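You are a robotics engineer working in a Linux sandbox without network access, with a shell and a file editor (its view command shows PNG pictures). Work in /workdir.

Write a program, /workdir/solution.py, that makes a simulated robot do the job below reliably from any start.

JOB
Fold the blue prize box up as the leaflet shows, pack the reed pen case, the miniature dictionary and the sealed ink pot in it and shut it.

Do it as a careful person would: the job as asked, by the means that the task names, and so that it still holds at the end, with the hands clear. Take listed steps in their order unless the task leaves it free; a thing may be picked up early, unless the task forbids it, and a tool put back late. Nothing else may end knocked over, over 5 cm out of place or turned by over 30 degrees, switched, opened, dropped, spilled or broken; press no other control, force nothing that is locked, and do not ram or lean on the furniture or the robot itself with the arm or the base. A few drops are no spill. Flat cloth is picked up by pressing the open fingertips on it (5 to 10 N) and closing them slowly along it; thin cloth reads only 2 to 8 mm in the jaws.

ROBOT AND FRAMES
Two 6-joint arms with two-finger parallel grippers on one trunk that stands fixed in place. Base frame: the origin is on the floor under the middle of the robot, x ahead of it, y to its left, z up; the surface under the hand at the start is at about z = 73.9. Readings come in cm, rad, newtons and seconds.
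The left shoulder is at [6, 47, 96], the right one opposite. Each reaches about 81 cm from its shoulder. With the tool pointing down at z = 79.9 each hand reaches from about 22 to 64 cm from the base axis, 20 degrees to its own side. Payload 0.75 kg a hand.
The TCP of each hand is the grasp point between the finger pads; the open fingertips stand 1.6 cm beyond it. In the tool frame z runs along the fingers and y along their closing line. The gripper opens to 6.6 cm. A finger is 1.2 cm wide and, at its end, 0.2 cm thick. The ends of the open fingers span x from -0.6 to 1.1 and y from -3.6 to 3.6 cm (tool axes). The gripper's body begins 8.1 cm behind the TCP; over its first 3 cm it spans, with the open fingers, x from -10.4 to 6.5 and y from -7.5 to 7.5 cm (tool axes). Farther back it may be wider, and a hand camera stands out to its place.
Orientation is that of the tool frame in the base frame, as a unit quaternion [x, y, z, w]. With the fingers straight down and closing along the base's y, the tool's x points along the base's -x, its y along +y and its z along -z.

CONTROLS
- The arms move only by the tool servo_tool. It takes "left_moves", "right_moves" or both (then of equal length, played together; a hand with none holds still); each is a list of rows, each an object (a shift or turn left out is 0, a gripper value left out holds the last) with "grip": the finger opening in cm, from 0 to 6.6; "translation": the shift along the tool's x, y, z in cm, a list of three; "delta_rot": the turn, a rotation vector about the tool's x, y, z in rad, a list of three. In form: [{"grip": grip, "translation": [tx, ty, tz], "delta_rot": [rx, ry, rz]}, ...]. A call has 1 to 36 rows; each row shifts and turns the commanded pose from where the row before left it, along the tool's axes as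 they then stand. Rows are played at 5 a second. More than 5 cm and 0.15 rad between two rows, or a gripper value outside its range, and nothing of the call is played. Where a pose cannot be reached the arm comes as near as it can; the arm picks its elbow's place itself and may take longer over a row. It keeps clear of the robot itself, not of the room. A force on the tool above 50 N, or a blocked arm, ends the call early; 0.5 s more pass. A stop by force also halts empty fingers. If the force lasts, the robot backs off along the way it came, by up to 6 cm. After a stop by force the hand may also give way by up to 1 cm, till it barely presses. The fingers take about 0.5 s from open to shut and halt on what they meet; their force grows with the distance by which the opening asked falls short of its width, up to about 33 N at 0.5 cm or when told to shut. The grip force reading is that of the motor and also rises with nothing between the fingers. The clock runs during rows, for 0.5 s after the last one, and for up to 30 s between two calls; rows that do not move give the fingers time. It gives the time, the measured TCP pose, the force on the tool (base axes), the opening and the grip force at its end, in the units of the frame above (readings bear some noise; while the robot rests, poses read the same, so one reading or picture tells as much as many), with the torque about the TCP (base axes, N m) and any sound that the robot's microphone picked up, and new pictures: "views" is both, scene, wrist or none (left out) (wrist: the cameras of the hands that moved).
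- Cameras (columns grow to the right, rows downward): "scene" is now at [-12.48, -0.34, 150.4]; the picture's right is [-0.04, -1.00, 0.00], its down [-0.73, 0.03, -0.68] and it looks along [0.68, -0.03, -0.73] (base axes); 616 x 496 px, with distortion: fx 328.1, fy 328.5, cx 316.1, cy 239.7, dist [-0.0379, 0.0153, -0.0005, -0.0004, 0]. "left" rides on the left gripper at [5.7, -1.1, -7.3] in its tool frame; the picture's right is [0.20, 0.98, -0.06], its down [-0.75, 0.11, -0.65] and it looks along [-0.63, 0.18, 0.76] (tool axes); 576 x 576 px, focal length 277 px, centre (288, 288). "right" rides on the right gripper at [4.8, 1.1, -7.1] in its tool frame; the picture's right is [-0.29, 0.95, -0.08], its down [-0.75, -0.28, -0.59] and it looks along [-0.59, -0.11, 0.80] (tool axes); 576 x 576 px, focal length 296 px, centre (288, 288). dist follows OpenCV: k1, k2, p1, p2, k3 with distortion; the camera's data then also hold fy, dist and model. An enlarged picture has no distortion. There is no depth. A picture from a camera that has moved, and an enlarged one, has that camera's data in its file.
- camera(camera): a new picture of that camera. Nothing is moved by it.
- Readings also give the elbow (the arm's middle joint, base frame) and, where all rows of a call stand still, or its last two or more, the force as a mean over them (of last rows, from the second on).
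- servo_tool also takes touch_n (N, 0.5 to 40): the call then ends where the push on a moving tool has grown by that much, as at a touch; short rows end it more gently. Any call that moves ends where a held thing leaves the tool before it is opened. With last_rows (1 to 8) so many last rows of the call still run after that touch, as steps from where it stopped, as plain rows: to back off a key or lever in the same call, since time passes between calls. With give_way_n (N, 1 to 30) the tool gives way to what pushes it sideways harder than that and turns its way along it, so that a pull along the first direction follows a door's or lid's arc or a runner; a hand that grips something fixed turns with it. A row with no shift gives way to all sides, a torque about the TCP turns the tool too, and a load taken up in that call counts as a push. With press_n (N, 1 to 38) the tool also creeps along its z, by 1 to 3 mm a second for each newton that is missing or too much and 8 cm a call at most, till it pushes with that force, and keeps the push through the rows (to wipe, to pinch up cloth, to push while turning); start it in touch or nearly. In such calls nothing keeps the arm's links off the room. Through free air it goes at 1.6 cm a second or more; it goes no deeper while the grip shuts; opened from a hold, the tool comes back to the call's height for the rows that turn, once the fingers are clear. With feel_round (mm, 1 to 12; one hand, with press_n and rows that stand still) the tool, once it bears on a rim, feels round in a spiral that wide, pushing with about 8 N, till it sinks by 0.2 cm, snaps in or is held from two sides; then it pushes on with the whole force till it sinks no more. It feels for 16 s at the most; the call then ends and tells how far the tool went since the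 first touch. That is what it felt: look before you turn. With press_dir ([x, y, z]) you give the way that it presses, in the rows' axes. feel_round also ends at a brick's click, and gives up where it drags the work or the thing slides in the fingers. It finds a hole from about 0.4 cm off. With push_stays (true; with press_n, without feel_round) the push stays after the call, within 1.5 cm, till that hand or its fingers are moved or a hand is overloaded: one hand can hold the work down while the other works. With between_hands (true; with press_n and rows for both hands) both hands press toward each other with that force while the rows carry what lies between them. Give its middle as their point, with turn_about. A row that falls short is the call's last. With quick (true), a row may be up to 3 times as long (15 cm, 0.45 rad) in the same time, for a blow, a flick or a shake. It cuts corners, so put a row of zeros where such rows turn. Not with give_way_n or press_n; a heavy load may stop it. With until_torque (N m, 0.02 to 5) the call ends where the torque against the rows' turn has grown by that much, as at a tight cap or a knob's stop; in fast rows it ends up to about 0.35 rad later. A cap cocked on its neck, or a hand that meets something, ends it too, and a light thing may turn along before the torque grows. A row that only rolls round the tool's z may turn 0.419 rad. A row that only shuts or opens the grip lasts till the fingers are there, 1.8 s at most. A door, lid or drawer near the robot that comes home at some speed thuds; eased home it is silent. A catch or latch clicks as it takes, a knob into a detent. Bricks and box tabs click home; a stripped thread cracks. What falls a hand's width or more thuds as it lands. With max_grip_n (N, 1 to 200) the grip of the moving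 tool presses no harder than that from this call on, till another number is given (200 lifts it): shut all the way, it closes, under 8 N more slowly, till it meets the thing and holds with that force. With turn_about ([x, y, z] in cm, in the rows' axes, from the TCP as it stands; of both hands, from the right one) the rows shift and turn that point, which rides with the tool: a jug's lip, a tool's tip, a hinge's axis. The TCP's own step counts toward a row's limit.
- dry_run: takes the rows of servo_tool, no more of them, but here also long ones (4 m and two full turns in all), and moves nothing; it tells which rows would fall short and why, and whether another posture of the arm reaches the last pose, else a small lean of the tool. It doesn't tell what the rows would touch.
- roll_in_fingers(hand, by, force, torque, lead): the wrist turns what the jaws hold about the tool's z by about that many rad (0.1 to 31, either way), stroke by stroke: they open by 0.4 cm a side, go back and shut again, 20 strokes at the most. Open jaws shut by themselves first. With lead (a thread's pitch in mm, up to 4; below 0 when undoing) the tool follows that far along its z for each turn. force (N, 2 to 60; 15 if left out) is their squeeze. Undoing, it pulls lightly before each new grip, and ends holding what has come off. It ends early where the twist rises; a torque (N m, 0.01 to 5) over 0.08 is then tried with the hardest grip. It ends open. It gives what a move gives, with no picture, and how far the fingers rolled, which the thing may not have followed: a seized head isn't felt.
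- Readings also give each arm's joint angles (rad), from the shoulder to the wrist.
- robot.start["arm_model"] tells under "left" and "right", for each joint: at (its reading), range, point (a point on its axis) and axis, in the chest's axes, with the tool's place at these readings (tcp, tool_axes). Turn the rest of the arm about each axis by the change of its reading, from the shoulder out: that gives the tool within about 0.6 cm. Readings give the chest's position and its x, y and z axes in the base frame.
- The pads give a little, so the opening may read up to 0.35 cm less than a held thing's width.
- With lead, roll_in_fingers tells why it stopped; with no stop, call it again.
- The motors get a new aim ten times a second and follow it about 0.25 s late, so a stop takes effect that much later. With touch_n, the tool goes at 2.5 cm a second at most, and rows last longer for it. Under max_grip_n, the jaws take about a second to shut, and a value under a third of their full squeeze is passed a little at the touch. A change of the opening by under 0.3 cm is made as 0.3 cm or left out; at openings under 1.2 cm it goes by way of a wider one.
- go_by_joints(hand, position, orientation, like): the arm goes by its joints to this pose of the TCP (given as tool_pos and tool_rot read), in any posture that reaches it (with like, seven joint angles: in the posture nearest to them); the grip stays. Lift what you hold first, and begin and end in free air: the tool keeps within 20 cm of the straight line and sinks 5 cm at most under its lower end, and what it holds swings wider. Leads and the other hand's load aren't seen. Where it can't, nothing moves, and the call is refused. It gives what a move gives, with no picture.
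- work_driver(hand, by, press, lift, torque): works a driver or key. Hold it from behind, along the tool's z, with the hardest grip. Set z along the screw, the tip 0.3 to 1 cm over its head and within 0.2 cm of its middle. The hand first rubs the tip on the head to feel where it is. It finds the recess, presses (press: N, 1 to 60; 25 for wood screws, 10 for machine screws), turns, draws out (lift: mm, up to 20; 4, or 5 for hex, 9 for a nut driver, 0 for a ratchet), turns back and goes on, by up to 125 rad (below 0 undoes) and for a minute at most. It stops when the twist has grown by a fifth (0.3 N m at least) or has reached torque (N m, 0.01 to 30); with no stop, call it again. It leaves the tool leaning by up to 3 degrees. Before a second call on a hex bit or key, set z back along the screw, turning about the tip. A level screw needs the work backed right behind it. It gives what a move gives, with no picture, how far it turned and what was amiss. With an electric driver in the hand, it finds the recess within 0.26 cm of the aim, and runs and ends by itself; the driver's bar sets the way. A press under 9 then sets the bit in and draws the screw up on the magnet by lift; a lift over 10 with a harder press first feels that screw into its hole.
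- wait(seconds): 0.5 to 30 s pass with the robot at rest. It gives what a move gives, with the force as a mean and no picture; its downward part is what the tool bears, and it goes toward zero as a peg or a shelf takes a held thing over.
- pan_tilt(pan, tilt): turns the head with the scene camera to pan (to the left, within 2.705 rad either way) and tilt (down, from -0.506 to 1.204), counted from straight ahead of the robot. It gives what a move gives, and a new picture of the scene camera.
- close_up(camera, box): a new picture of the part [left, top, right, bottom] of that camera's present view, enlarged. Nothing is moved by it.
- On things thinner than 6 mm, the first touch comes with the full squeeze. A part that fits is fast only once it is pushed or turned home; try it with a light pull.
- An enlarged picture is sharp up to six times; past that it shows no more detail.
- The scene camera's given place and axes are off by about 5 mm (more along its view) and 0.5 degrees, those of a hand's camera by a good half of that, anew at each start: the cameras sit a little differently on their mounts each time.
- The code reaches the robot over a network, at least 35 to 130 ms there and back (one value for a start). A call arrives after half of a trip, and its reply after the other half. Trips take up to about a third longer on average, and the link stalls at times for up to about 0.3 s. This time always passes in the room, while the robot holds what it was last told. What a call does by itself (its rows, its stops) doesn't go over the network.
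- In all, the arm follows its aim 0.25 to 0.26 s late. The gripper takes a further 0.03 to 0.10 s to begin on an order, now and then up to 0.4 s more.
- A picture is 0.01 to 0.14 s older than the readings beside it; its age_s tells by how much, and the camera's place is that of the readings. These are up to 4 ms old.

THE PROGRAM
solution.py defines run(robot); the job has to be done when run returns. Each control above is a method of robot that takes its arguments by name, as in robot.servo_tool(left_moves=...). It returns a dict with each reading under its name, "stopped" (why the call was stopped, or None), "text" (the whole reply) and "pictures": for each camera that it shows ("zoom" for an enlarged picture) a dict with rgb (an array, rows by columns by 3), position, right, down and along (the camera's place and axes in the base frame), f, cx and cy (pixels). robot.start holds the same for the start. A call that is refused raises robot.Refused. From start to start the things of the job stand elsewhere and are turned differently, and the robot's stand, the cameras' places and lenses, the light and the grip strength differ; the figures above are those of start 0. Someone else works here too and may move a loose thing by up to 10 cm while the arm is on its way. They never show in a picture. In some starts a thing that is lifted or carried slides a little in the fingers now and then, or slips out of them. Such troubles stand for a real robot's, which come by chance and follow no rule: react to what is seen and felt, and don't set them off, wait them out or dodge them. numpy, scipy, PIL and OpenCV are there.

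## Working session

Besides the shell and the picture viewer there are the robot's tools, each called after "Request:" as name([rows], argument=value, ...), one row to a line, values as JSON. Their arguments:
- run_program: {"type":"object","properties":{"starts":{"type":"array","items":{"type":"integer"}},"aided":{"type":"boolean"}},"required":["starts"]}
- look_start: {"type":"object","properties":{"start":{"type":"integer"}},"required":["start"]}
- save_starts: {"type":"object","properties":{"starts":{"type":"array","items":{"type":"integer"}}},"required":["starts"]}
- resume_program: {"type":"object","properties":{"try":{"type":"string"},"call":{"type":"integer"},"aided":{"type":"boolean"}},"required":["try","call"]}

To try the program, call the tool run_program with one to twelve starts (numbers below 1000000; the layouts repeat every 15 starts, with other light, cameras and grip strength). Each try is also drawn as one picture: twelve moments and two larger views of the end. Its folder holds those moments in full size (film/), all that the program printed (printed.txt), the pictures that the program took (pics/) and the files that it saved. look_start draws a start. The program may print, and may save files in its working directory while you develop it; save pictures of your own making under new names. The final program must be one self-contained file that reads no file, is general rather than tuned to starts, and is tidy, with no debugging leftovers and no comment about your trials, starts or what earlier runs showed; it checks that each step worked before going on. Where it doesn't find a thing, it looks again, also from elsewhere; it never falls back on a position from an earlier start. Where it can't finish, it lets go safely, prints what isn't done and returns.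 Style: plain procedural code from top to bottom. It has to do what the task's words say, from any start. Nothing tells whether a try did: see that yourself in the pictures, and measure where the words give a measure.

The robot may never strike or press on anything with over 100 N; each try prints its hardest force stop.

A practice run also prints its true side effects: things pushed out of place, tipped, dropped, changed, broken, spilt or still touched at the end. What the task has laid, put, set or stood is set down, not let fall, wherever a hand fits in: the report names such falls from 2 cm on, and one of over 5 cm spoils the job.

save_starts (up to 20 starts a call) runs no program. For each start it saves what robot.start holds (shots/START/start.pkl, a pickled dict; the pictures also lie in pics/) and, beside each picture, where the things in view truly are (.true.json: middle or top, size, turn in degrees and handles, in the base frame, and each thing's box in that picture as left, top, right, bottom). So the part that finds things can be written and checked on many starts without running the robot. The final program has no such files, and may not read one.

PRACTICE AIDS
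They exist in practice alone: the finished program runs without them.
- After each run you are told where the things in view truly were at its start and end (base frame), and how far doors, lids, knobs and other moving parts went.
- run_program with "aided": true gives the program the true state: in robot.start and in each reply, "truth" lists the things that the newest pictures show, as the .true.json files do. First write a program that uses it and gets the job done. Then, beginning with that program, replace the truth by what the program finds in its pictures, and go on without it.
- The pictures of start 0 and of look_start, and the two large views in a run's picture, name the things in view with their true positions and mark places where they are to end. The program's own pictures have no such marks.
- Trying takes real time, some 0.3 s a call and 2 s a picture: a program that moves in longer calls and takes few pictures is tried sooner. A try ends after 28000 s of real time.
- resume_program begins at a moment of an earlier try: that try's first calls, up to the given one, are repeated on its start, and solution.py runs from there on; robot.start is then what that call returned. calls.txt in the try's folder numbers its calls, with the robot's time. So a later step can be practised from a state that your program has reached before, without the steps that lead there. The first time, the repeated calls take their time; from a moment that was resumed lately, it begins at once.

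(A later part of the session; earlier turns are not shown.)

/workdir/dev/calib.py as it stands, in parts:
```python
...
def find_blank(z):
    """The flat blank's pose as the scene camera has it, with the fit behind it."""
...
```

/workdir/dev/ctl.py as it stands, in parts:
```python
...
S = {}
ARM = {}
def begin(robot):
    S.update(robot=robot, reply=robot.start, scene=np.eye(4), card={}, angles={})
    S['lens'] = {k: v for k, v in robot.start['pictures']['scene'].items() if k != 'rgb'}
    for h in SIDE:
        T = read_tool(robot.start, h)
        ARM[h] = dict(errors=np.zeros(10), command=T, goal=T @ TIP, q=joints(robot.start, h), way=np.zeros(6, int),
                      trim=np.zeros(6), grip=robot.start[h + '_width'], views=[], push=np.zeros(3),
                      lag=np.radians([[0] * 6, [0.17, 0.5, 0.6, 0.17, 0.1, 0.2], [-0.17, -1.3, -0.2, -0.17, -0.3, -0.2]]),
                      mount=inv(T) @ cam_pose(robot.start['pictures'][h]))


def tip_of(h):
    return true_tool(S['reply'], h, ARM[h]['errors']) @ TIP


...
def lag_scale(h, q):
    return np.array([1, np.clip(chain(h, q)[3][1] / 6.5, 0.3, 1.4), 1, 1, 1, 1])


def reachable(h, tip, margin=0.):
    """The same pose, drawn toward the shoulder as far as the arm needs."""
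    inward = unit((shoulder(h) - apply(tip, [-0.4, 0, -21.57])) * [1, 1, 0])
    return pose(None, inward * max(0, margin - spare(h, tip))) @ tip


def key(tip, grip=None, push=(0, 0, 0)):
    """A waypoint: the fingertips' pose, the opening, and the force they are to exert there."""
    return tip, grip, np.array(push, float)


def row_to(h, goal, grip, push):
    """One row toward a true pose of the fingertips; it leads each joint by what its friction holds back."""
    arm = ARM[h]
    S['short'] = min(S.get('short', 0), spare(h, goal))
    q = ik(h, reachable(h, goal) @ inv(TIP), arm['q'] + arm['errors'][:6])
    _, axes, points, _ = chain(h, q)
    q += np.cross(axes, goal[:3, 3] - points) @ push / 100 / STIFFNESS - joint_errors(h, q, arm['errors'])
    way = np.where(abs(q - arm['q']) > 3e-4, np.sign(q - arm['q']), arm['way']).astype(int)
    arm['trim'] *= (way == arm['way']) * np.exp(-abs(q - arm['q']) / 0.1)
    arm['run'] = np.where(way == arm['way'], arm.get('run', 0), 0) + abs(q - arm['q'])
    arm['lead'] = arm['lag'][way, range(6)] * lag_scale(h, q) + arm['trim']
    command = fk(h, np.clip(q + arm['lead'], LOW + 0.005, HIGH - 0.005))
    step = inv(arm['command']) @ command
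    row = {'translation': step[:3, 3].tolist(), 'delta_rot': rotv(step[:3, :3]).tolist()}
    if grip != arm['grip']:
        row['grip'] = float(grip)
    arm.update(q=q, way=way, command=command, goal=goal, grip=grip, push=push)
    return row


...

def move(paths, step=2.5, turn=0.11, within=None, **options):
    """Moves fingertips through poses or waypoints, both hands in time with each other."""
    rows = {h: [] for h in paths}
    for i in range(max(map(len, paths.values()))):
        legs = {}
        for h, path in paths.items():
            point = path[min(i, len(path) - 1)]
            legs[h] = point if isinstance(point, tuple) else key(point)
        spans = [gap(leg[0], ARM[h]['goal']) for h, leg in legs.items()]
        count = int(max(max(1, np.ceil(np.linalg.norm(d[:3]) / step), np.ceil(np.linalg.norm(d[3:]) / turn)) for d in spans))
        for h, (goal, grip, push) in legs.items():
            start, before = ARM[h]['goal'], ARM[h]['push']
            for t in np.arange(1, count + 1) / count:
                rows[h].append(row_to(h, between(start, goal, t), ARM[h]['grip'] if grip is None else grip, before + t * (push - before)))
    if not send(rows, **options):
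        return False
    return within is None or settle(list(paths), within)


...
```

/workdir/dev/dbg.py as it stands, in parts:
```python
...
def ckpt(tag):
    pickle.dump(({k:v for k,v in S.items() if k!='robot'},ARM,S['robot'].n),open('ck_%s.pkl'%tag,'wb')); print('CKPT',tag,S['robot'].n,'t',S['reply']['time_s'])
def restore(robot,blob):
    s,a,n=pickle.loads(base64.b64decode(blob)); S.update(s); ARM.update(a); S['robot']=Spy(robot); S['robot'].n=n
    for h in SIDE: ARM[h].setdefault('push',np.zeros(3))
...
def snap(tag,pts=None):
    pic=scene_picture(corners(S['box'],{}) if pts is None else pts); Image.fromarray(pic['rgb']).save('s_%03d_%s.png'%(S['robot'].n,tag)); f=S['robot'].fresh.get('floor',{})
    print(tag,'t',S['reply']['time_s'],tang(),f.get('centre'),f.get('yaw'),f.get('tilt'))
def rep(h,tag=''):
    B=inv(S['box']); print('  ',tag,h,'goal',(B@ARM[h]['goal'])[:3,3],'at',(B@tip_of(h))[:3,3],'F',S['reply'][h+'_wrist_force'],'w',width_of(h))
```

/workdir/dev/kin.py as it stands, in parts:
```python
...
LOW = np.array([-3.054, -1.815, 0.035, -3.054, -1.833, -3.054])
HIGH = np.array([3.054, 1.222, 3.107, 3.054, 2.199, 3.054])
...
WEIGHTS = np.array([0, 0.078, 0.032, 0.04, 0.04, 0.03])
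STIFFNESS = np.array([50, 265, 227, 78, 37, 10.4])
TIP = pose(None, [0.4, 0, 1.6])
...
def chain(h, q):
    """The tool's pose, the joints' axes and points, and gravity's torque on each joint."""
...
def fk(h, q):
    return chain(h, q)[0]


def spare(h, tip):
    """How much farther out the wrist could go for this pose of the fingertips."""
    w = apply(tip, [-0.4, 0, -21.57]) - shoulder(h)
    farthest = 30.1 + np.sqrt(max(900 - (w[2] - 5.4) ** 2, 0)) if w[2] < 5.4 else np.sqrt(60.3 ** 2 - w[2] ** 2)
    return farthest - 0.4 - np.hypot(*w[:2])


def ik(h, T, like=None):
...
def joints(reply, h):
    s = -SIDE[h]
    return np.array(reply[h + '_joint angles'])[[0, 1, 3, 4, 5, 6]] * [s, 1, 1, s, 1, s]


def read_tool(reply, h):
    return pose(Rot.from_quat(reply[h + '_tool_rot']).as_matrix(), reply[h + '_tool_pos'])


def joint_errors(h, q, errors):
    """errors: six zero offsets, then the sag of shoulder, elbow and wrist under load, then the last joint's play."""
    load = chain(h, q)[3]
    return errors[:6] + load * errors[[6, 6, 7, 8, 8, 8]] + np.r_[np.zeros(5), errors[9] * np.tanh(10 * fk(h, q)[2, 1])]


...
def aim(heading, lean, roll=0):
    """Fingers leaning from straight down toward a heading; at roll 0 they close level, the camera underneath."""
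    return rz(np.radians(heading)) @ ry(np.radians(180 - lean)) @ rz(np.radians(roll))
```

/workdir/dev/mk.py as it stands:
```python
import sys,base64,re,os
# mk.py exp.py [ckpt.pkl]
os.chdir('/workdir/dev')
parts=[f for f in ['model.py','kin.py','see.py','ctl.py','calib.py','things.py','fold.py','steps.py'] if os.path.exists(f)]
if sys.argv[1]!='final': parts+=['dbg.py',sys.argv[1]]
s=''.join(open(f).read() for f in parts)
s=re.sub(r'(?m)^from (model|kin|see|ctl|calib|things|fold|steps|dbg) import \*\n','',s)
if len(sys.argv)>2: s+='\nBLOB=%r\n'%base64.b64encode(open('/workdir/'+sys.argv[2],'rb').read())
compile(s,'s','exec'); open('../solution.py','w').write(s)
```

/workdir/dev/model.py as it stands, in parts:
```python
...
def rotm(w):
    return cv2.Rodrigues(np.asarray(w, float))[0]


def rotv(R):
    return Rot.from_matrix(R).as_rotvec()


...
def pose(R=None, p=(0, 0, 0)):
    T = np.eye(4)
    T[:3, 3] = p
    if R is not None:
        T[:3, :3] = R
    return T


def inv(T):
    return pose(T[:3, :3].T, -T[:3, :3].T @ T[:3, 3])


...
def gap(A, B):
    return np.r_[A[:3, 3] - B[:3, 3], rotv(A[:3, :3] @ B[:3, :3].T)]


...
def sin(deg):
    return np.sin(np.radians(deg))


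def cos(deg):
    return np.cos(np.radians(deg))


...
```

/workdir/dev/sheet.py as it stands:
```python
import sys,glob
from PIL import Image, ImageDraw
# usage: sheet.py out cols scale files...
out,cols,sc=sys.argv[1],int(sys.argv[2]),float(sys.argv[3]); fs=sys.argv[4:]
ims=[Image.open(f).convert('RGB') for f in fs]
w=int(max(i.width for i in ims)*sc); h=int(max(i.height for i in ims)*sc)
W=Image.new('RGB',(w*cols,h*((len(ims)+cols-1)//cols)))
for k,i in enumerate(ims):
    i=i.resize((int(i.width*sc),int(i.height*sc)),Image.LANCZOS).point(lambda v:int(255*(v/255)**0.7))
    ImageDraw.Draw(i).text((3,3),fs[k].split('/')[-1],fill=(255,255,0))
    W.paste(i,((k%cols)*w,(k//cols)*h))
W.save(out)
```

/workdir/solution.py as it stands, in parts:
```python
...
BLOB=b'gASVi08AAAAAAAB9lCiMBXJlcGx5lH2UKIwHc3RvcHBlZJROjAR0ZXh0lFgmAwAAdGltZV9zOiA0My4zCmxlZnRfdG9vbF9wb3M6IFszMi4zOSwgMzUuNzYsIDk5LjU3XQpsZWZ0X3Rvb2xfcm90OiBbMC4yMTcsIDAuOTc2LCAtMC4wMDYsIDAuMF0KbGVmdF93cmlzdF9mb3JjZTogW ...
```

Request:
resume_program(try="runs/005_start6", call=31, aided=true)

```text
start 6: the program crashed; ended at 53 s after 4 calls; force stops 0; side effects: prize is still touched; picture: runs/009_start6/film.png
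truly, at the start (base frame, cm): blue prize box middle [40.3, -6.4, 74.6], turned 4.0 degrees; reed pen case middle [40.1, 31.8, 75.5], turned 10.0 degrees; blue prize box inside top [40.3, -6.2, 74.7], turned 4.0 degrees; miniature dictionary middle [50.1, -36.1, 75.8], turned -127.0 degrees; sealed ink pot middle [54.5, -25.7, 76.2], turned -128.0 degrees; blue prize box lid middle [39.2, 10.7, 74.6], turned to -0.0 degrees (shut 90.0, open 0.0); blue prize box back wall middle [39.7, 2.4, 74.6], turned to -0.0 degrees (shut 90.0, open 0.0); blue prize box left lid wing middle [29.4, 10.3, 74.6], turned to 0.0 degrees (shut 90.0, open 0.0); blue prize box left back ear middle [29.0, 1.6, 74.6], turned to 0.0 degrees (shut 90.0, open 0.0); blue prize box inner wall middle [41.3, -20.1, 74.6], turned to 0.0 degrees (shut 90.0, open 0.0); blue prize box lid flap middle [38.6, 18.5, 74.6], turned to 0.0 degrees (shut 90.0, open 0.0); blue prize box wall top middle [41.1, -17.7, 74.6], turned to -0.0 degrees (shut 90.0, open 0.0); blue prize box left side middle [29.6, -7.1, 74.6], turned to 0.0 degrees (shut 90.0, open 0.0); blue prize box right lid wing middle [48.9, 11.6, 74.6], turned to 0.0 degrees (shut 90.0, open 0.0); blue prize box front wall middle [40.9, -15.2, 74.6], turned to -0.0 degrees (shut 90.0, open 0.0); blue prize box right back ear middle [50.5, 3.1, 74.6], turned to 0.0 degrees (shut 90.0, open 0.0)
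truly, at the end (base frame, cm): blue prize box middle [43.2, -5.9, 74.6], turned 5.0 degrees; reed pen case middle [40.1, 31.8, 75.5], turned 10.0 degrees; blue prize box inside top [43.1, -5.7, 74.7], turned 5.0 degrees; miniature dictionary middle [50.1, -36.1, 75.8], turned -127.0 degrees; sealed ink pot middle [54.5, -25.7, 76.2], turned -128.0 degrees; blue prize box front wall middle [44.0, -14.7, 74.6], turned to 0.0 degrees (shut 90.0, open 0.0); blue prize box wall top middle [44.2, -17.2, 74.6], turned to -0.0 degrees (shut 90.0, open 0.0); blue prize box right side middle [53.9, -4.9, 74.6], turned to 0.0 degrees (shut 90.0, open 0.0); blue prize box back wall middle [42.3, 2.9, 74.6], turned to 0.0 degrees (shut 90.0, open 0.0); blue prize box left side middle [32.4, -6.9, 74.6], turned to 0.0 degrees (shut 90.0, open 0.0); blue prize box inner wall middle [44.4, -19.6, 74.6], turned to -0.0 degrees (shut 90.0, open 0.0); blue prize box right front ear middle [54.7, -13.9, 74.6], turned to 0.0 degrees (shut 90.0, open 0.0); blue prize box left front ear middle [33.2, -15.9, 74.6], turned to 0.0 degrees (shut 90.0, open 0.0); blue prize box right back ear middle [53.1, 3.8, 74.6], turned to 0.0 degrees (shut 90.0, open 0.0); blue prize box left back ear middle [31.6, 1.8, 74.6], turned to 0.0 degrees (shut 90.0, open 0.0); blue prize box lid middle [41.6, 11.1, 74.6], turned to 0.0 degrees (shut 90.0, open 0.0)
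truly, parts that move: blue prize box lid turns from 90 (shut) to 0 (open) degrees: -0 at the start, -0 to -0 on the way, 0 at the end; blue prize box back wall turns from 90 (shut) to 0 (open) degrees: -0 at the start, -0 to -0 on the way, 0 at the end; blue prize box left lid wing turns from 90 (shut) to 0 (open) degrees: 0 at the start, 0 to 0 on the way, 0 at the end; blue prize box left back ear turns from 90 (shut) to 0 (open) degrees: 0 at the start, 0 to 0 on the way, 0 at the end; blue prize box inner wall turns from 90 (shut) to 0 (open) degrees: 0 at the start, 0 to 0 on the way, -0 at the end; blue prize box lid flap turns from 90 (shut) to 0 (open) degrees: 0 at the start, 0 to 0 on the way, 0 at the end; blue prize box wall top turns from 90 (shut) to 0 (open) degrees: -0 at the start, -0 to -0 on the way, -0 at the end; blue prize box left side turns from 90 (shut) to 0 (open) degrees: 0 at the start, 0 to 0 on the way, 0 at the end
    right goal [ 3.5 -2.   0.4] at [ 3.42 -1.97  0.39] F [-9.8, -7.8, 6.5] w 6.59
Traceback (most recent call last):
  File "solution.py", line 749, in run
    move({'right':[G((0,-2,5)),G((0,-2,1.2))]},within=.3); move({'right':[key(G((0,-2,.4)),push=(0,0,-4))]*2+[key(G((3.5,-2,.4)),push=(0,0,-4))]*2},step=.5); rep('right'); move({'right':[G((3.5,-2,5))]})
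                                                                                                                                                                            ~~~~^^^^^^^^^^^^^^^^^^^^^^^^^^^
  File "solution.py", line 538, in move
    if not send(rows, **options):
           ~~~~^^^^^^^^^^^^^^^^^
  File "solution.py", line 514, in send
    S['reply'] = S['robot'].servo_tool(**{h + '_moves': r[i:i + 36] for h, r in rows.items()}, **options)
                 ~~~~~~~~~~~~~~~~~~~~~^^^^^^^^^^^^^^^^^^^^^^^^^^^^^^^^^^^^^^^^^^^^^^^^^^^^^^^^^^^^^^^^^^^
  File "solution.py", line 729, in g
    s.n+=1; o=f(**k); s.note(o)
              ~^^^^^
Refused: row 1 steps farther than a row can; nothing moved
```

```bash
cd /workdir/dev; python3 - <<'EOF'
s=open('ctl.py').read()
a=s.index('def row_to'); b=s.index('def move(')
s=s[:a]+'''def command_for(h, goal, grip, push):
    """The command for a true pose of the fingertips; it leads each joint by what its friction holds back."""
    arm = ARM[h]
    S['short'] = min(S.get('short', 0), spare(h, goal))
    q = ik(h, reachable(h, goal) @ inv(TIP), arm['q'] + arm['errors'][:6])
    _, axes, points, _ = chain(h, q)
    q += np.cross(axes, goal[:3, 3] - points) @ push / 100 / STIFFNESS - joint_errors(h, q, arm['errors'])
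    way = np.where(abs(q - arm['q']) > 3e-4, np.sign(q - arm['q']), arm['way']).astype(int)
    arm['trim'] *= (way == arm['way']) * np.exp(-abs(q - arm['q']) / 0.1)
    arm['run'] = np.where(way == arm['way'], arm['run'], 0) + abs(q - arm['q'])
    arm.update(q=q, way=way, goal=goal, grip=grip, push=push)
    lead = arm['lag'][way, range(6)] * lag_scale(h, q) + arm['trim']
    return fk(h, np.clip(q + lead, LOW + 0.005, HIGH - 0.005)), grip


def between(A, B, t):
    return pose(A[:3, :3] @ rotm(t * rotv(A[:3, :3].T @ B[:3, :3])), A[:3, 3] + t * (B[:3, 3] - A[:3, 3]))


def shares(spans, step, turn):
    count = max(max(1, np.ceil(np.linalg.norm(d[:3]) / step), np.ceil(np.linalg.norm(d[3:]) / turn)) for d in spans)
    return np.arange(1, count + 1) / count


def send(commands, **options):
    if S.get('short', 0) < -0.1:
        print('   BEYOND', list(commands), round(S.pop('short'), 1))
    rows = {h: [] for h in commands}
    for moment in zip(*commands.values()):
        parts = shares([gap(T, ARM[h]['command']) for h, (T, _) in zip(rows, moment)], 4.9, 0.147)
        for h, (T, grip) in zip(rows, moment):
            start = ARM[h]['command']
            for t in parts:
                step = inv(ARM[h]['command']) @ between(start, T, t)
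                rows[h].append({'translation': step[:3, 3].tolist(), 'delta_rot': rotv(step[:3, :3]).tolist(), 'grip': float(grip)})
                ARM[h]['command'] = between(start, T, t)
    for i in range(0, max(map(len, rows.values())), 36):
        S['reply'] = S['robot'].servo_tool(**{h + '_moves': r[i:i + 36] for h, r in rows.items()}, **options)
        if S['reply']['stopped'] or 'out of reach' in S['reply']['text']:
            print('stopped:', S['reply']['stopped'])
            for h in rows:
                ARM[h].update(command=read_tool(S['reply'], h), goal=tip_of(h), q=joints(S['reply'], h),
                              way=np.zeros(6, int), trim=np.zeros(6), push=np.zeros(3))
            return False
    return True


'''+s[b:]
a=s.index('        spans = [gap(leg[0]'); b=s.index('    if not send(rows, **options):')
s=s[:a]+'''        parts = shares([gap(leg[0], ARM[h]['goal']) for h, leg in legs.items()], step, turn)
        for h, (goal, grip, push) in legs.items():
            start, before, grip = ARM[h]['goal'], ARM[h]['push'], ARM[h]['grip'] if grip is None else grip
            rows[h] += [command_for(h, between(start, goal, t), grip, before + t * (push - before)) for t in parts]
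'''+s[b:]
s=s.replace('row_to','command_for').replace("views=[],","views=[], run=np.zeros(6),")
open('ctl.py','w').write(s)
EOF
python3 mk.py e2.py runs/005_start6/ck_cal.pkl
```

```text
(no output)
```

Request:
resume_program(try="runs/005_start6", call=31, aided=true)

```text
start 6: the program ran to its end; ended at 187 s after 51 calls; force stops 0; side effects: prize is still touched; picture: runs/010_start6/film.png
truly, at the start (base frame, cm): blue prize box middle [40.3, -6.4, 74.6], turned 4.0 degrees; reed pen case middle [40.1, 31.8, 75.5], turned 10.0 degrees; blue prize box inside top [40.3, -6.2, 74.7], turned 4.0 degrees; miniature dictionary middle [50.1, -36.1, 75.8], turned -127.0 degrees; sealed ink pot middle [54.5, -25.7, 76.2], turned -128.0 degrees; blue prize box lid middle [39.2, 10.7, 74.6], turned to -0.0 degrees (shut 90.0, open 0.0); blue prize box back wall middle [39.7, 2.4, 74.6], turned to -0.0 degrees (shut 90.0, open 0.0); blue prize box left lid wing middle [29.4, 10.3, 74.6], turned to 0.0 degrees (shut 90.0, open 0.0); blue prize box left back ear middle [29.0, 1.6, 74.6], turned to 0.0 degrees (shut 90.0, open 0.0); blue prize box inner wall middle [41.3, -20.1, 74.6], turned to 0.0 degrees (shut 90.0, open 0.0); blue prize box lid flap middle [38.6, 18.5, 74.6], turned to 0.0 degrees (shut 90.0, open 0.0); blue prize box wall top middle [41.1, -17.7, 74.6], turned to -0.0 degrees (shut 90.0, open 0.0); blue prize box left side middle [29.6, -7.1, 74.6], turned to 0.0 degrees (shut 90.0, open 0.0); blue prize box right lid wing middle [48.9, 11.6, 74.6], turned to 0.0 degrees (shut 90.0, open 0.0); blue prize box front wall middle [40.9, -15.2, 74.6], turned to -0.0 degrees (shut 90.0, open 0.0); blue prize box right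 back ear middle [50.5, 3.1, 74.6], turned to 0.0 degrees (shut 90.0, open 0.0)
truly, at the end (base frame, cm): blue prize box middle [43.4, -5.6, 74.6], turned 7.0 degrees; reed pen case middle [40.1, 31.8, 75.5], turned 10.0 degrees; blue prize box inside top [43.3, -5.5, 74.7], turned 7.0 degrees; miniature dictionary middle [50.1, -36.1, 75.8], turned -127.0 degrees; sealed ink pot middle [54.5, -25.7, 76.2], turned -128.0 degrees; blue prize box left side middle [32.6, -6.9, 74.6], turned to 0.0 degrees (shut 90.0, open 0.0); blue prize box back wall middle [42.3, 3.1, 74.6], turned to 0.0 degrees (shut 90.0, open 0.0); blue prize box right side middle [54.1, -4.4, 74.6], turned to 0.0 degrees (shut 90.0, open 0.0); blue prize box left front ear middle [33.7, -15.9, 74.6], turned to 0.0 degrees (shut 90.0, open 0.0); blue prize box left back ear middle [31.6, 1.8, 74.6], turned to 0.2 degrees (shut 90.0, open 0.0); blue prize box lid middle [41.3, 11.4, 74.6], turned to -0.0 degrees (shut 90.0, open 0.0); blue prize box front wall middle [44.4, -14.4, 74.6], turned to 0.0 degrees (shut 90.0, open 0.0); blue prize box right lid wing middle [51.0, 12.8, 74.6], turned to 0.0 degrees (shut 90.0, open 0.0); blue prize box right front ear middle [55.1, -13.3, 74.6], turned to 0.0 degrees (shut 90.0, open 0.0); blue prize box wall top middle [44.7, -16.9, 74.6], turned to -0.0 degrees (shut 90.0, open 0.0); blue prize box left lid wing middle [31.6, 10.5, 74.6], turned to 0.0 degrees (shut 90.0, open 0.0)
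truly, parts that move: blue prize box lid turns from 90 (shut) to 0 (open) degrees: -0 at the start, -0 to -0 on the way, -0 at the end; blue prize box back wall turns from 90 (shut) to 0 (open) degrees: -0 at the start, -0 to -0 on the way, 0 at the end; blue prize box left lid wing turns from 90 (shut) to 0 (open) degrees: 0 at the start, 0 to 0 on the way, 0 at the end; blue prize box left back ear turns from 90 (shut) to 0 (open) degrees: 0 at the start, 0 to 0.2 on the way, 0.2 at the end; blue prize box inner wall turns from 90 (shut) to 0 (open) degrees: 0 at the start, 0 to 0 on the way, -0 at the end; blue prize box lid flap turns from 90 (shut) to 0 (open) degrees: 0 at the start, 0 to 0 on the way, 0 at the end; blue prize box wall top turns from 90 (shut) to 0 (open) degrees: -0 at the start, -0 to -0 on the way, -0 at the end; blue prize box left side turns from 90 (shut) to 0 (open) degrees: 0 at the start, 0 to 0 on the way, 0 at the end
    right goal [ 3.5 -2.   0.4] at [ 3.42 -1.97  0.39] F [-9.8, -7.8, 6.5] w 6.59
[ 2.85  0.47  0.   -0.    0.    0.02] 329 0.8820375335120644
    left goal [3.  4.  0.5] at [2.92 4.22 0.58] F [1.7, -2.1, 13.9] w 0.0
    right goal [-14.   -0.    0.1] at [-14.2   -0.01   0.21] F [-1.8, -2.9, 11.5] w 0.0
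down t 64.5 {} [43.1, -5.8, 74.6] 5.0 0
    right goal [-13.1  -0.    0.1] at [-12.68  -0.39   0.34] F [-10.2, -0.9, 0.1] w 0.0
edge t 66.1 {} [43.3, -5.7, 74.6] 6.0 0
    right goal [-12.95  -0.     0.85] at [-11.94  -1.29   0.72] F [3.0, 4.6, -5.0] w 0.0
arc t 67.9 {} [43.4, -5.7, 74.6] 7.0 0
    right goal [-12.44   0.     2.26] at [-11.59  -1.06   2.11] F [0.5, -0.7, -4.1] w 0.0
arc t 69.8 {} [43.4, -5.7, 74.6] 7.0 0
    right goal [-10.86  -0.     3.84] at [-10.47  -0.76   3.46] F [-1.2, -0.8, -4.1] w 0.0
arc t 71.6 {} [43.4, -5.7, 74.6] 7.0 0
free t 72.9 {} [43.4, -5.7, 74.6] 7.0 0
wait t 83.7 {} [43.4, -5.7, 74.6] 7.0 0
CKPT a 56 t 83.7
    right goal [-8.95 -0.    3.4 ] at [-8.89 -0.27  3.27] F [-3.5, -4.0, 2.5] w 0.0
hold90 t 87.1 {} [43.4, -5.6, 74.6] 7.0 0
free t 90.1 {} [43.4, -5.6, 74.6] 7.0 0
wait t 100.9 {} [43.4, -5.6, 74.6] 7.0 0
    right goal [-7.77 -0.    3.3 ] at [-7.8  -0.26  3.09] F [-2.5, -4.0, 2.8] w 0.0
hold110 t 104.3 {} [43.4, -5.6, 74.6] 7.0 0
free t 107.8 {} [43.4, -5.6, 74.6] 7.0 0
wait t 118.5 {} [43.4, -5.6, 74.6] 7.0 0
    right goal [-6.69 -0.    2.8 ] at [-6.6  -0.23  2.73] F [-3.9, -4.1, 2.4] w 0.0
hold130 t 122.4 {} [43.4, -5.6, 74.6] 7.0 0
free t 126.2 {} [43.4, -5.6, 74.6] 7.0 0
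wait t 137.0 {} [43.4, -5.6, 74.6] 7.0 0
    right goal [-5.86  0.    1.96] at [-5.79 -0.31  1.87] F [-2.6, -5.6, 3.2] w 0.0
hold150 t 141.2 {} [43.4, -5.6, 74.6] 7.0 0
free t 145.6 {} [43.4, -5.6, 74.6] 7.0 0
wait t 156.4 {} [43.4, -5.6, 74.6] 7.0 0
wait t 187.2 {} [43.4, -5.6, 74.6] 7.0 0
```

```bash
cd /workdir/dev; sed -i 's/STIFFNESS = np.array(\[50,/STIFFNESS = np.array([190,/' kin.py
cat > e2.py <<'EOF'
def run(robot):
    restore(robot,BLOB); B=S['box']
    move({'right':[B@pose(aim(0,40,90),(-14,-3,8))],'left':[B@pose(aim(-70,35,0),(3,4,5))]})
    pic,fit=find_blank(B[2,3]); B=pic['pose']@fit['T']; print(gap(B,S['box']),fit['count'],fit['share']); S['box']=B; RB=B[:3,:3]
    L=lambda p:B@pose(aim(-70,35,0),p)
    move({'left':[L((3,0,1.5))]},within=0.2)
    move({'left':[L((3,0,0.6)),key(L((3,0,0.5)),push=(0,0,-10))]},step=0.4)
    for lean,tops in((15,(8,)),(40,(10,30,60))):
        P=lambda u,z:B@pose(aim(0,lean,90),(-u,0,z+.2))@pose(None,(0,3.3,0))
        print((P(0,0)[:3,1]))
        move({'right':[key(P(14,3),6.6),P(14,1.0)]},within=0.2)
        move({'right':[P(14,0.3),key(P(14,0),push=(0,0,-1))]},step=0.3); rep('right')
        move({'right':[key(P(13.1,-0.1),push=(0,0,-1)),key(P(13.0,-0.1),push=RB@(4,0,-1))]},step=0.3); rep('right'); snap('edge'); lo=0
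        for hi in tops:
            move({'right':[key(P(8.65+4.32*cos(a),4.32*sin(a)),push=RB@(4*cos(a),0,-4*sin(a))) for a in np.linspace(lo,hi,6)[1:]]}); rep('right'); snap('arc'); lo=hi
        move({'right':[P(14,3)]}); snap('free')
    S['reply']=S['robot'].wait(seconds=10); snap('wait'); ckpt('a')
    P=lambda u,z:key(B@pose(aim(0,40,90),(-u,0,z+.2)),0)
    for a in (90,110,130,150):
        way=[P(14,0.5),P(12.3,.3)]+[P(8.65+3.4*cos(b)+.3*sin(b),3.4*sin(b)-.3*cos(b)) for b in range(30,a+1,10)]
        move({'right':[P(15,3)]+way},step=1); rep('right'); snap('hold%d'%a)
        move({'right':way[::-1]},step=1); snap('free'); S['reply']=S['robot'].wait(seconds=10); snap('wait')
    S['reply']=S['robot'].wait(seconds=30); snap('wait')
EOF
python3 mk.py e2.py runs/010_start6/ck_a.pkl
```

```text
(no output)
```

Request:
resume_program(try="runs/010_start6", call=56, aided=true)

```text
start 6: the program ran to its end; ended at 228 s after 55 calls; force stops 0; side effects: prize is still touched; picture: runs/011_start6/film.png
truly, at the start (base frame, cm): blue prize box middle [40.3, -6.4, 74.6], turned 4.0 degrees; reed pen case middle [40.1, 31.8, 75.5], turned 10.0 degrees; blue prize box inside top [40.3, -6.2, 74.7], turned 4.0 degrees; miniature dictionary middle [50.1, -36.1, 75.8], turned -127.0 degrees; sealed ink pot middle [54.5, -25.7, 76.2], turned -128.0 degrees; blue prize box lid middle [39.2, 10.7, 74.6], turned to -0.0 degrees (shut 90.0, open 0.0); blue prize box back wall middle [39.7, 2.4, 74.6], turned to -0.0 degrees (shut 90.0, open 0.0); blue prize box left lid wing middle [29.4, 10.3, 74.6], turned to 0.0 degrees (shut 90.0, open 0.0); blue prize box left back ear middle [29.0, 1.6, 74.6], turned to 0.0 degrees (shut 90.0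, open 0.0); blue prize box inner wall middle [41.3, -20.1, 74.6], turned to 0.0 degrees (shut 90.0, open 0.0); blue prize box lid flap middle [38.6, 18.5, 74.6], turned to 0.0 degrees (shut 90.0, open 0.0); blue prize box wall top middle [41.1, -17.7, 74.6], turned to -0.0 degrees (shut 90.0, open 0.0); blue prize box left side middle [29.6, -7.1, 74.6], turned to 0.0 degrees (shut 90.0, open 0.0); blue prize box right lid wing middle [48.9, 11.6, 74.6], turned to 0.0 degrees (shut 90.0, open 0.0); blue prize box front wall middle [40.9, -15.2, 74.6], turned to -0.0 degrees (shut 90.0, open 0.0); blue prize box right back ear middle [50.5, 3.1, 74.6], turned to 0.0 degrees (shut 90.0, open 0.0)
truly, at the end (base frame, cm): blue prize box middle [43.3, -5.2, 74.6], turned 7.0 degrees; reed pen case middle [40.1, 31.8, 75.5], turned 10.0 degrees; blue prize box inside top [43.3, -5.0, 74.7], turned 7.0 degrees; miniature dictionary middle [50.1, -36.1, 75.8], turned -127.0 degrees; sealed ink pot middle [54.5, -25.7, 76.2], turned -128.0 degrees; blue prize box left side middle [32.6, -6.4, 74.6], turned to 0.0 degrees (shut 90.0, open 0.0); blue prize box right side middle [54.1, -4.0, 74.6], turned to 0.0 degrees (shut 90.0, open 0.0); blue prize box left front ear middle [33.6, -15.4, 74.6], turned to 0.1 degrees (shut 90.0, open 0.0); blue prize box back wall middle [42.3, 3.6, 74.6], turned to 0.0 degrees (shut 90.0, open 0.0); blue prize box front wall middle [44.3, -13.9, 74.6], turned to 0.0 degrees (shut 90.0, open 0.0); blue prize box left back ear middle [31.6, 2.3, 74.6], turned to 0.2 degrees (shut 90.0, open 0.0); blue prize box right back ear middle [53.0, 4.7, 74.6], turned to 0.0 degrees (shut 90.0, open 0.0); blue prize box wall top middle [44.6,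 -16.4, 74.6], turned to -0.0 degrees (shut 90.0, open 0.0); blue prize box right front ear middle [55.1, -12.9, 74.6], turned to 0.0 degrees (shut 90.0, open 0.0); blue prize box inner wall middle [44.9, -18.9, 74.6], turned to -0.0 degrees (shut 90.0, open 0.0); blue prize box lid middle [41.4, 11.8, 74.6], turned to -0.0 degrees (shut 90.0, open 0.0)
truly, parts that move: blue prize box lid turns from 90 (shut) to 0 (open) degrees: -0 at the start, -0 to -0 on the way, -0 at the end; blue prize box back wall turns from 90 (shut) to 0 (open) degrees: -0 at the start, -0 to -0 on the way, 0 at the end; blue prize box left lid wing turns from 90 (shut) to 0 (open) degrees: 0 at the start, 0 to 0 on the way, 0 at the end; blue prize box left back ear turns from 90 (shut) to 0 (open) degrees: 0 at the start, 0 to 0.2 on the way, 0.2 at the end; blue prize box inner wall turns from 90 (shut) to 0 (open) degrees: 0 at the start, 0 to 0 on the way, -0 at the end; blue prize box lid flap turns from 90 (shut) to 0 (open) degrees: 0 at the start, 0 to 0 on the way, 0 at the end; blue prize box wall top turns from 90 (shut) to 0 (open) degrees: -0 at the start, -0 to -0 on the way, -0 at the end; blue prize box left side turns from 90 (shut) to 0 (open) degrees: 0 at the start, 0 to 2.3 on the way, 0 at the end
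[-0.01  0.49  0.   -0.   -0.    0.03] 244 0.8905109489051095
[0.96 0.13 0.26]
    right goal [-10.81  -0.     1.05] at [-10.88  -0.19   0.91] F [-1.7, -3.9, 4.7] w 6.59
    right goal [-9.81 -0.    0.95] at [-9.64  0.01  1.13] F [-7.4, -3.7, -4.1] w 6.59
edge t 94.8 {'near': 2} [43.3, -5.2, 74.6] 6.0 0
    right goal [-9.74  0.    1.66] at [-9.61 -0.1   1.24] F [-3.5, -0.6, -6.4] w 6.55
arc t 96.5 {'near': 1} [43.3, -5.2, 74.6] 6.0 0
free t 97.7 {'near': 1} [43.3, -5.2, 74.6] 6.0 0
[0.76 0.1  0.64]
    right goal [-11.47  -0.     2.32] at [-11.55  -0.     2.18] F [0.0, -1.4, 3.3] w 6.59
    right goal [-10.47  -0.     2.22] at [-10.69  -0.21   2.04] F [-7.9, -0.9, -2.4] w 6.59
edge t 103.1 {} [43.3, -5.2, 74.6] 7.0 0
    right goal [-10.38   0.     3.07] at [-9.87 -0.89  2.93] F [1.6, 5.8, -4.1] w 6.59
arc t 104.9 {} [43.3, -5.2, 74.6] 7.0 0
    right goal [-9.86  0.    4.48] at [-9.54 -0.58  4.28] F [0.3, -0.1, -3.2] w 6.59
arc t 106.7 {} [43.3, -5.2, 74.6] 7.0 0
    right goal [-8.28  0.    6.06] at [-8.15 -0.57  5.63] F [-0.1, 0.2, -3.6] w 6.59
arc t 108.5 {} [43.3, -5.2, 74.6] 7.0 0
free t 109.7 {} [43.3, -5.2, 74.6] 7.0 0
wait t 120.5 {} [43.3, -5.2, 74.6] 7.0 0
CKPT a 85 t 120.5
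    right goal [-8.95  0.    3.6 ] at [-8.85 -0.26  3.43] F [-2.4, -5.3, 2.9] w 0.0
hold90 t 124.9 {} [43.3, -5.2, 74.6] 7.0 0
free t 127.9 {} [43.3, -5.2, 74.6] 7.0 0
wait t 138.6 {} [43.3, -5.2, 74.6] 7.0 0
    right goal [-7.77  0.    3.5 ] at [-7.58 -0.27  3.41] F [-2.5, -5.9, 2.6] w 0.0
hold110 t 143.0 {} [43.3, -5.2, 74.6] 7.0 0
free t 146.4 {} [43.3, -5.2, 74.6] 7.0 0
wait t 157.2 {} [43.3, -5.2, 74.6] 7.0 0
    right goal [-6.69  0.    3.  ] at [-6.52 -0.3   2.86] F [-2.4, -5.8, 2.8] w 0.0
hold130 t 162.1 {} [43.3, -5.2, 74.6] 7.0 0
free t 165.8 {} [43.3, -5.2, 74.6] 7.0 0
wait t 176.6 {} [43.3, -5.2, 74.6] 7.0 0
    right goal [-5.86  0.    2.16] at [-5.64 -0.28  1.95] F [-3.0, -5.3, 2.2] w 0.0
hold150 t 181.8 {} [43.3, -5.2, 74.6] 7.0 0
free t 186.0 {} [43.3, -5.2, 74.6] 7.0 0
wait t 196.8 {} [43.3, -5.2, 74.6] 7.0 0
wait t 227.6 {} [43.3, -5.2, 74.6] 7.0 0
```

```bash
cd /workdir; ls runs/011_start6/s_* | head -8; python3 dev/sheet.py view/a.png 2 1 $(ls runs/011_start6/s_* | sed -n '2p;4p')
```

```text
runs/011_start6/s_067_edge.png
runs/011_start6/s_069_arc.png
runs/011_start6/s_071_free.png
runs/011_start6/s_075_edge.png
runs/011_start6/s_077_arc.png
runs/011_start6/s_079_arc.png
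runs/011_start6/s_081_arc.png
runs/011_start6/s_083_free.png
```

View /workdir/view/a.png

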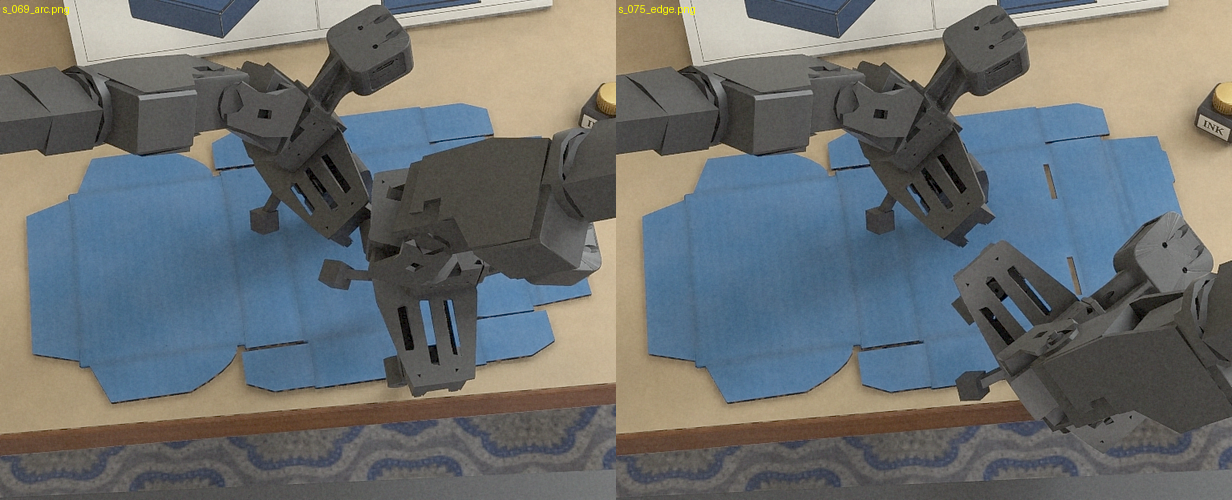

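```bash
cd /workdir; ls; ls dev runs; wc -l dev/*.py
```

```text
__pycache__
dev
pics
runs
shots
solution.py
start0
view
dev:
base0.py
build.sh
cal.pkl
cal1.py
cal2.py
calib.py
ctl.py
dbg.py
e1.py
e2.py
e_cal.py
fing.py
geo1.py
geo2.py
kin.py
mk.py
model.py
model_old.py
see.py
sheet.py
t.py

runs:
002_start0
003_start0
004_start11
004_start8
005_start6
006_start6
007_start6
008_start6
009_start6
010_start6
011_start6
   42 dev/base0.py
   27 dev/cal1.py
   20 dev/cal2.py
  140 dev/calib.py
  129 dev/ctl.py
   41 dev/dbg.py
   10 dev/e1.py
   23 dev/e2.py
   21 dev/e_cal.py
   42 dev/fing.py
   31 dev/geo1.py
   17 dev/geo2.py
   84 dev/kin.py
    9 dev/mk.py
  155 dev/model.py
   93 dev/model_old.py
  207 dev/see.py
   12 dev/sheet.py
   13 dev/t.py
 1116 total
```

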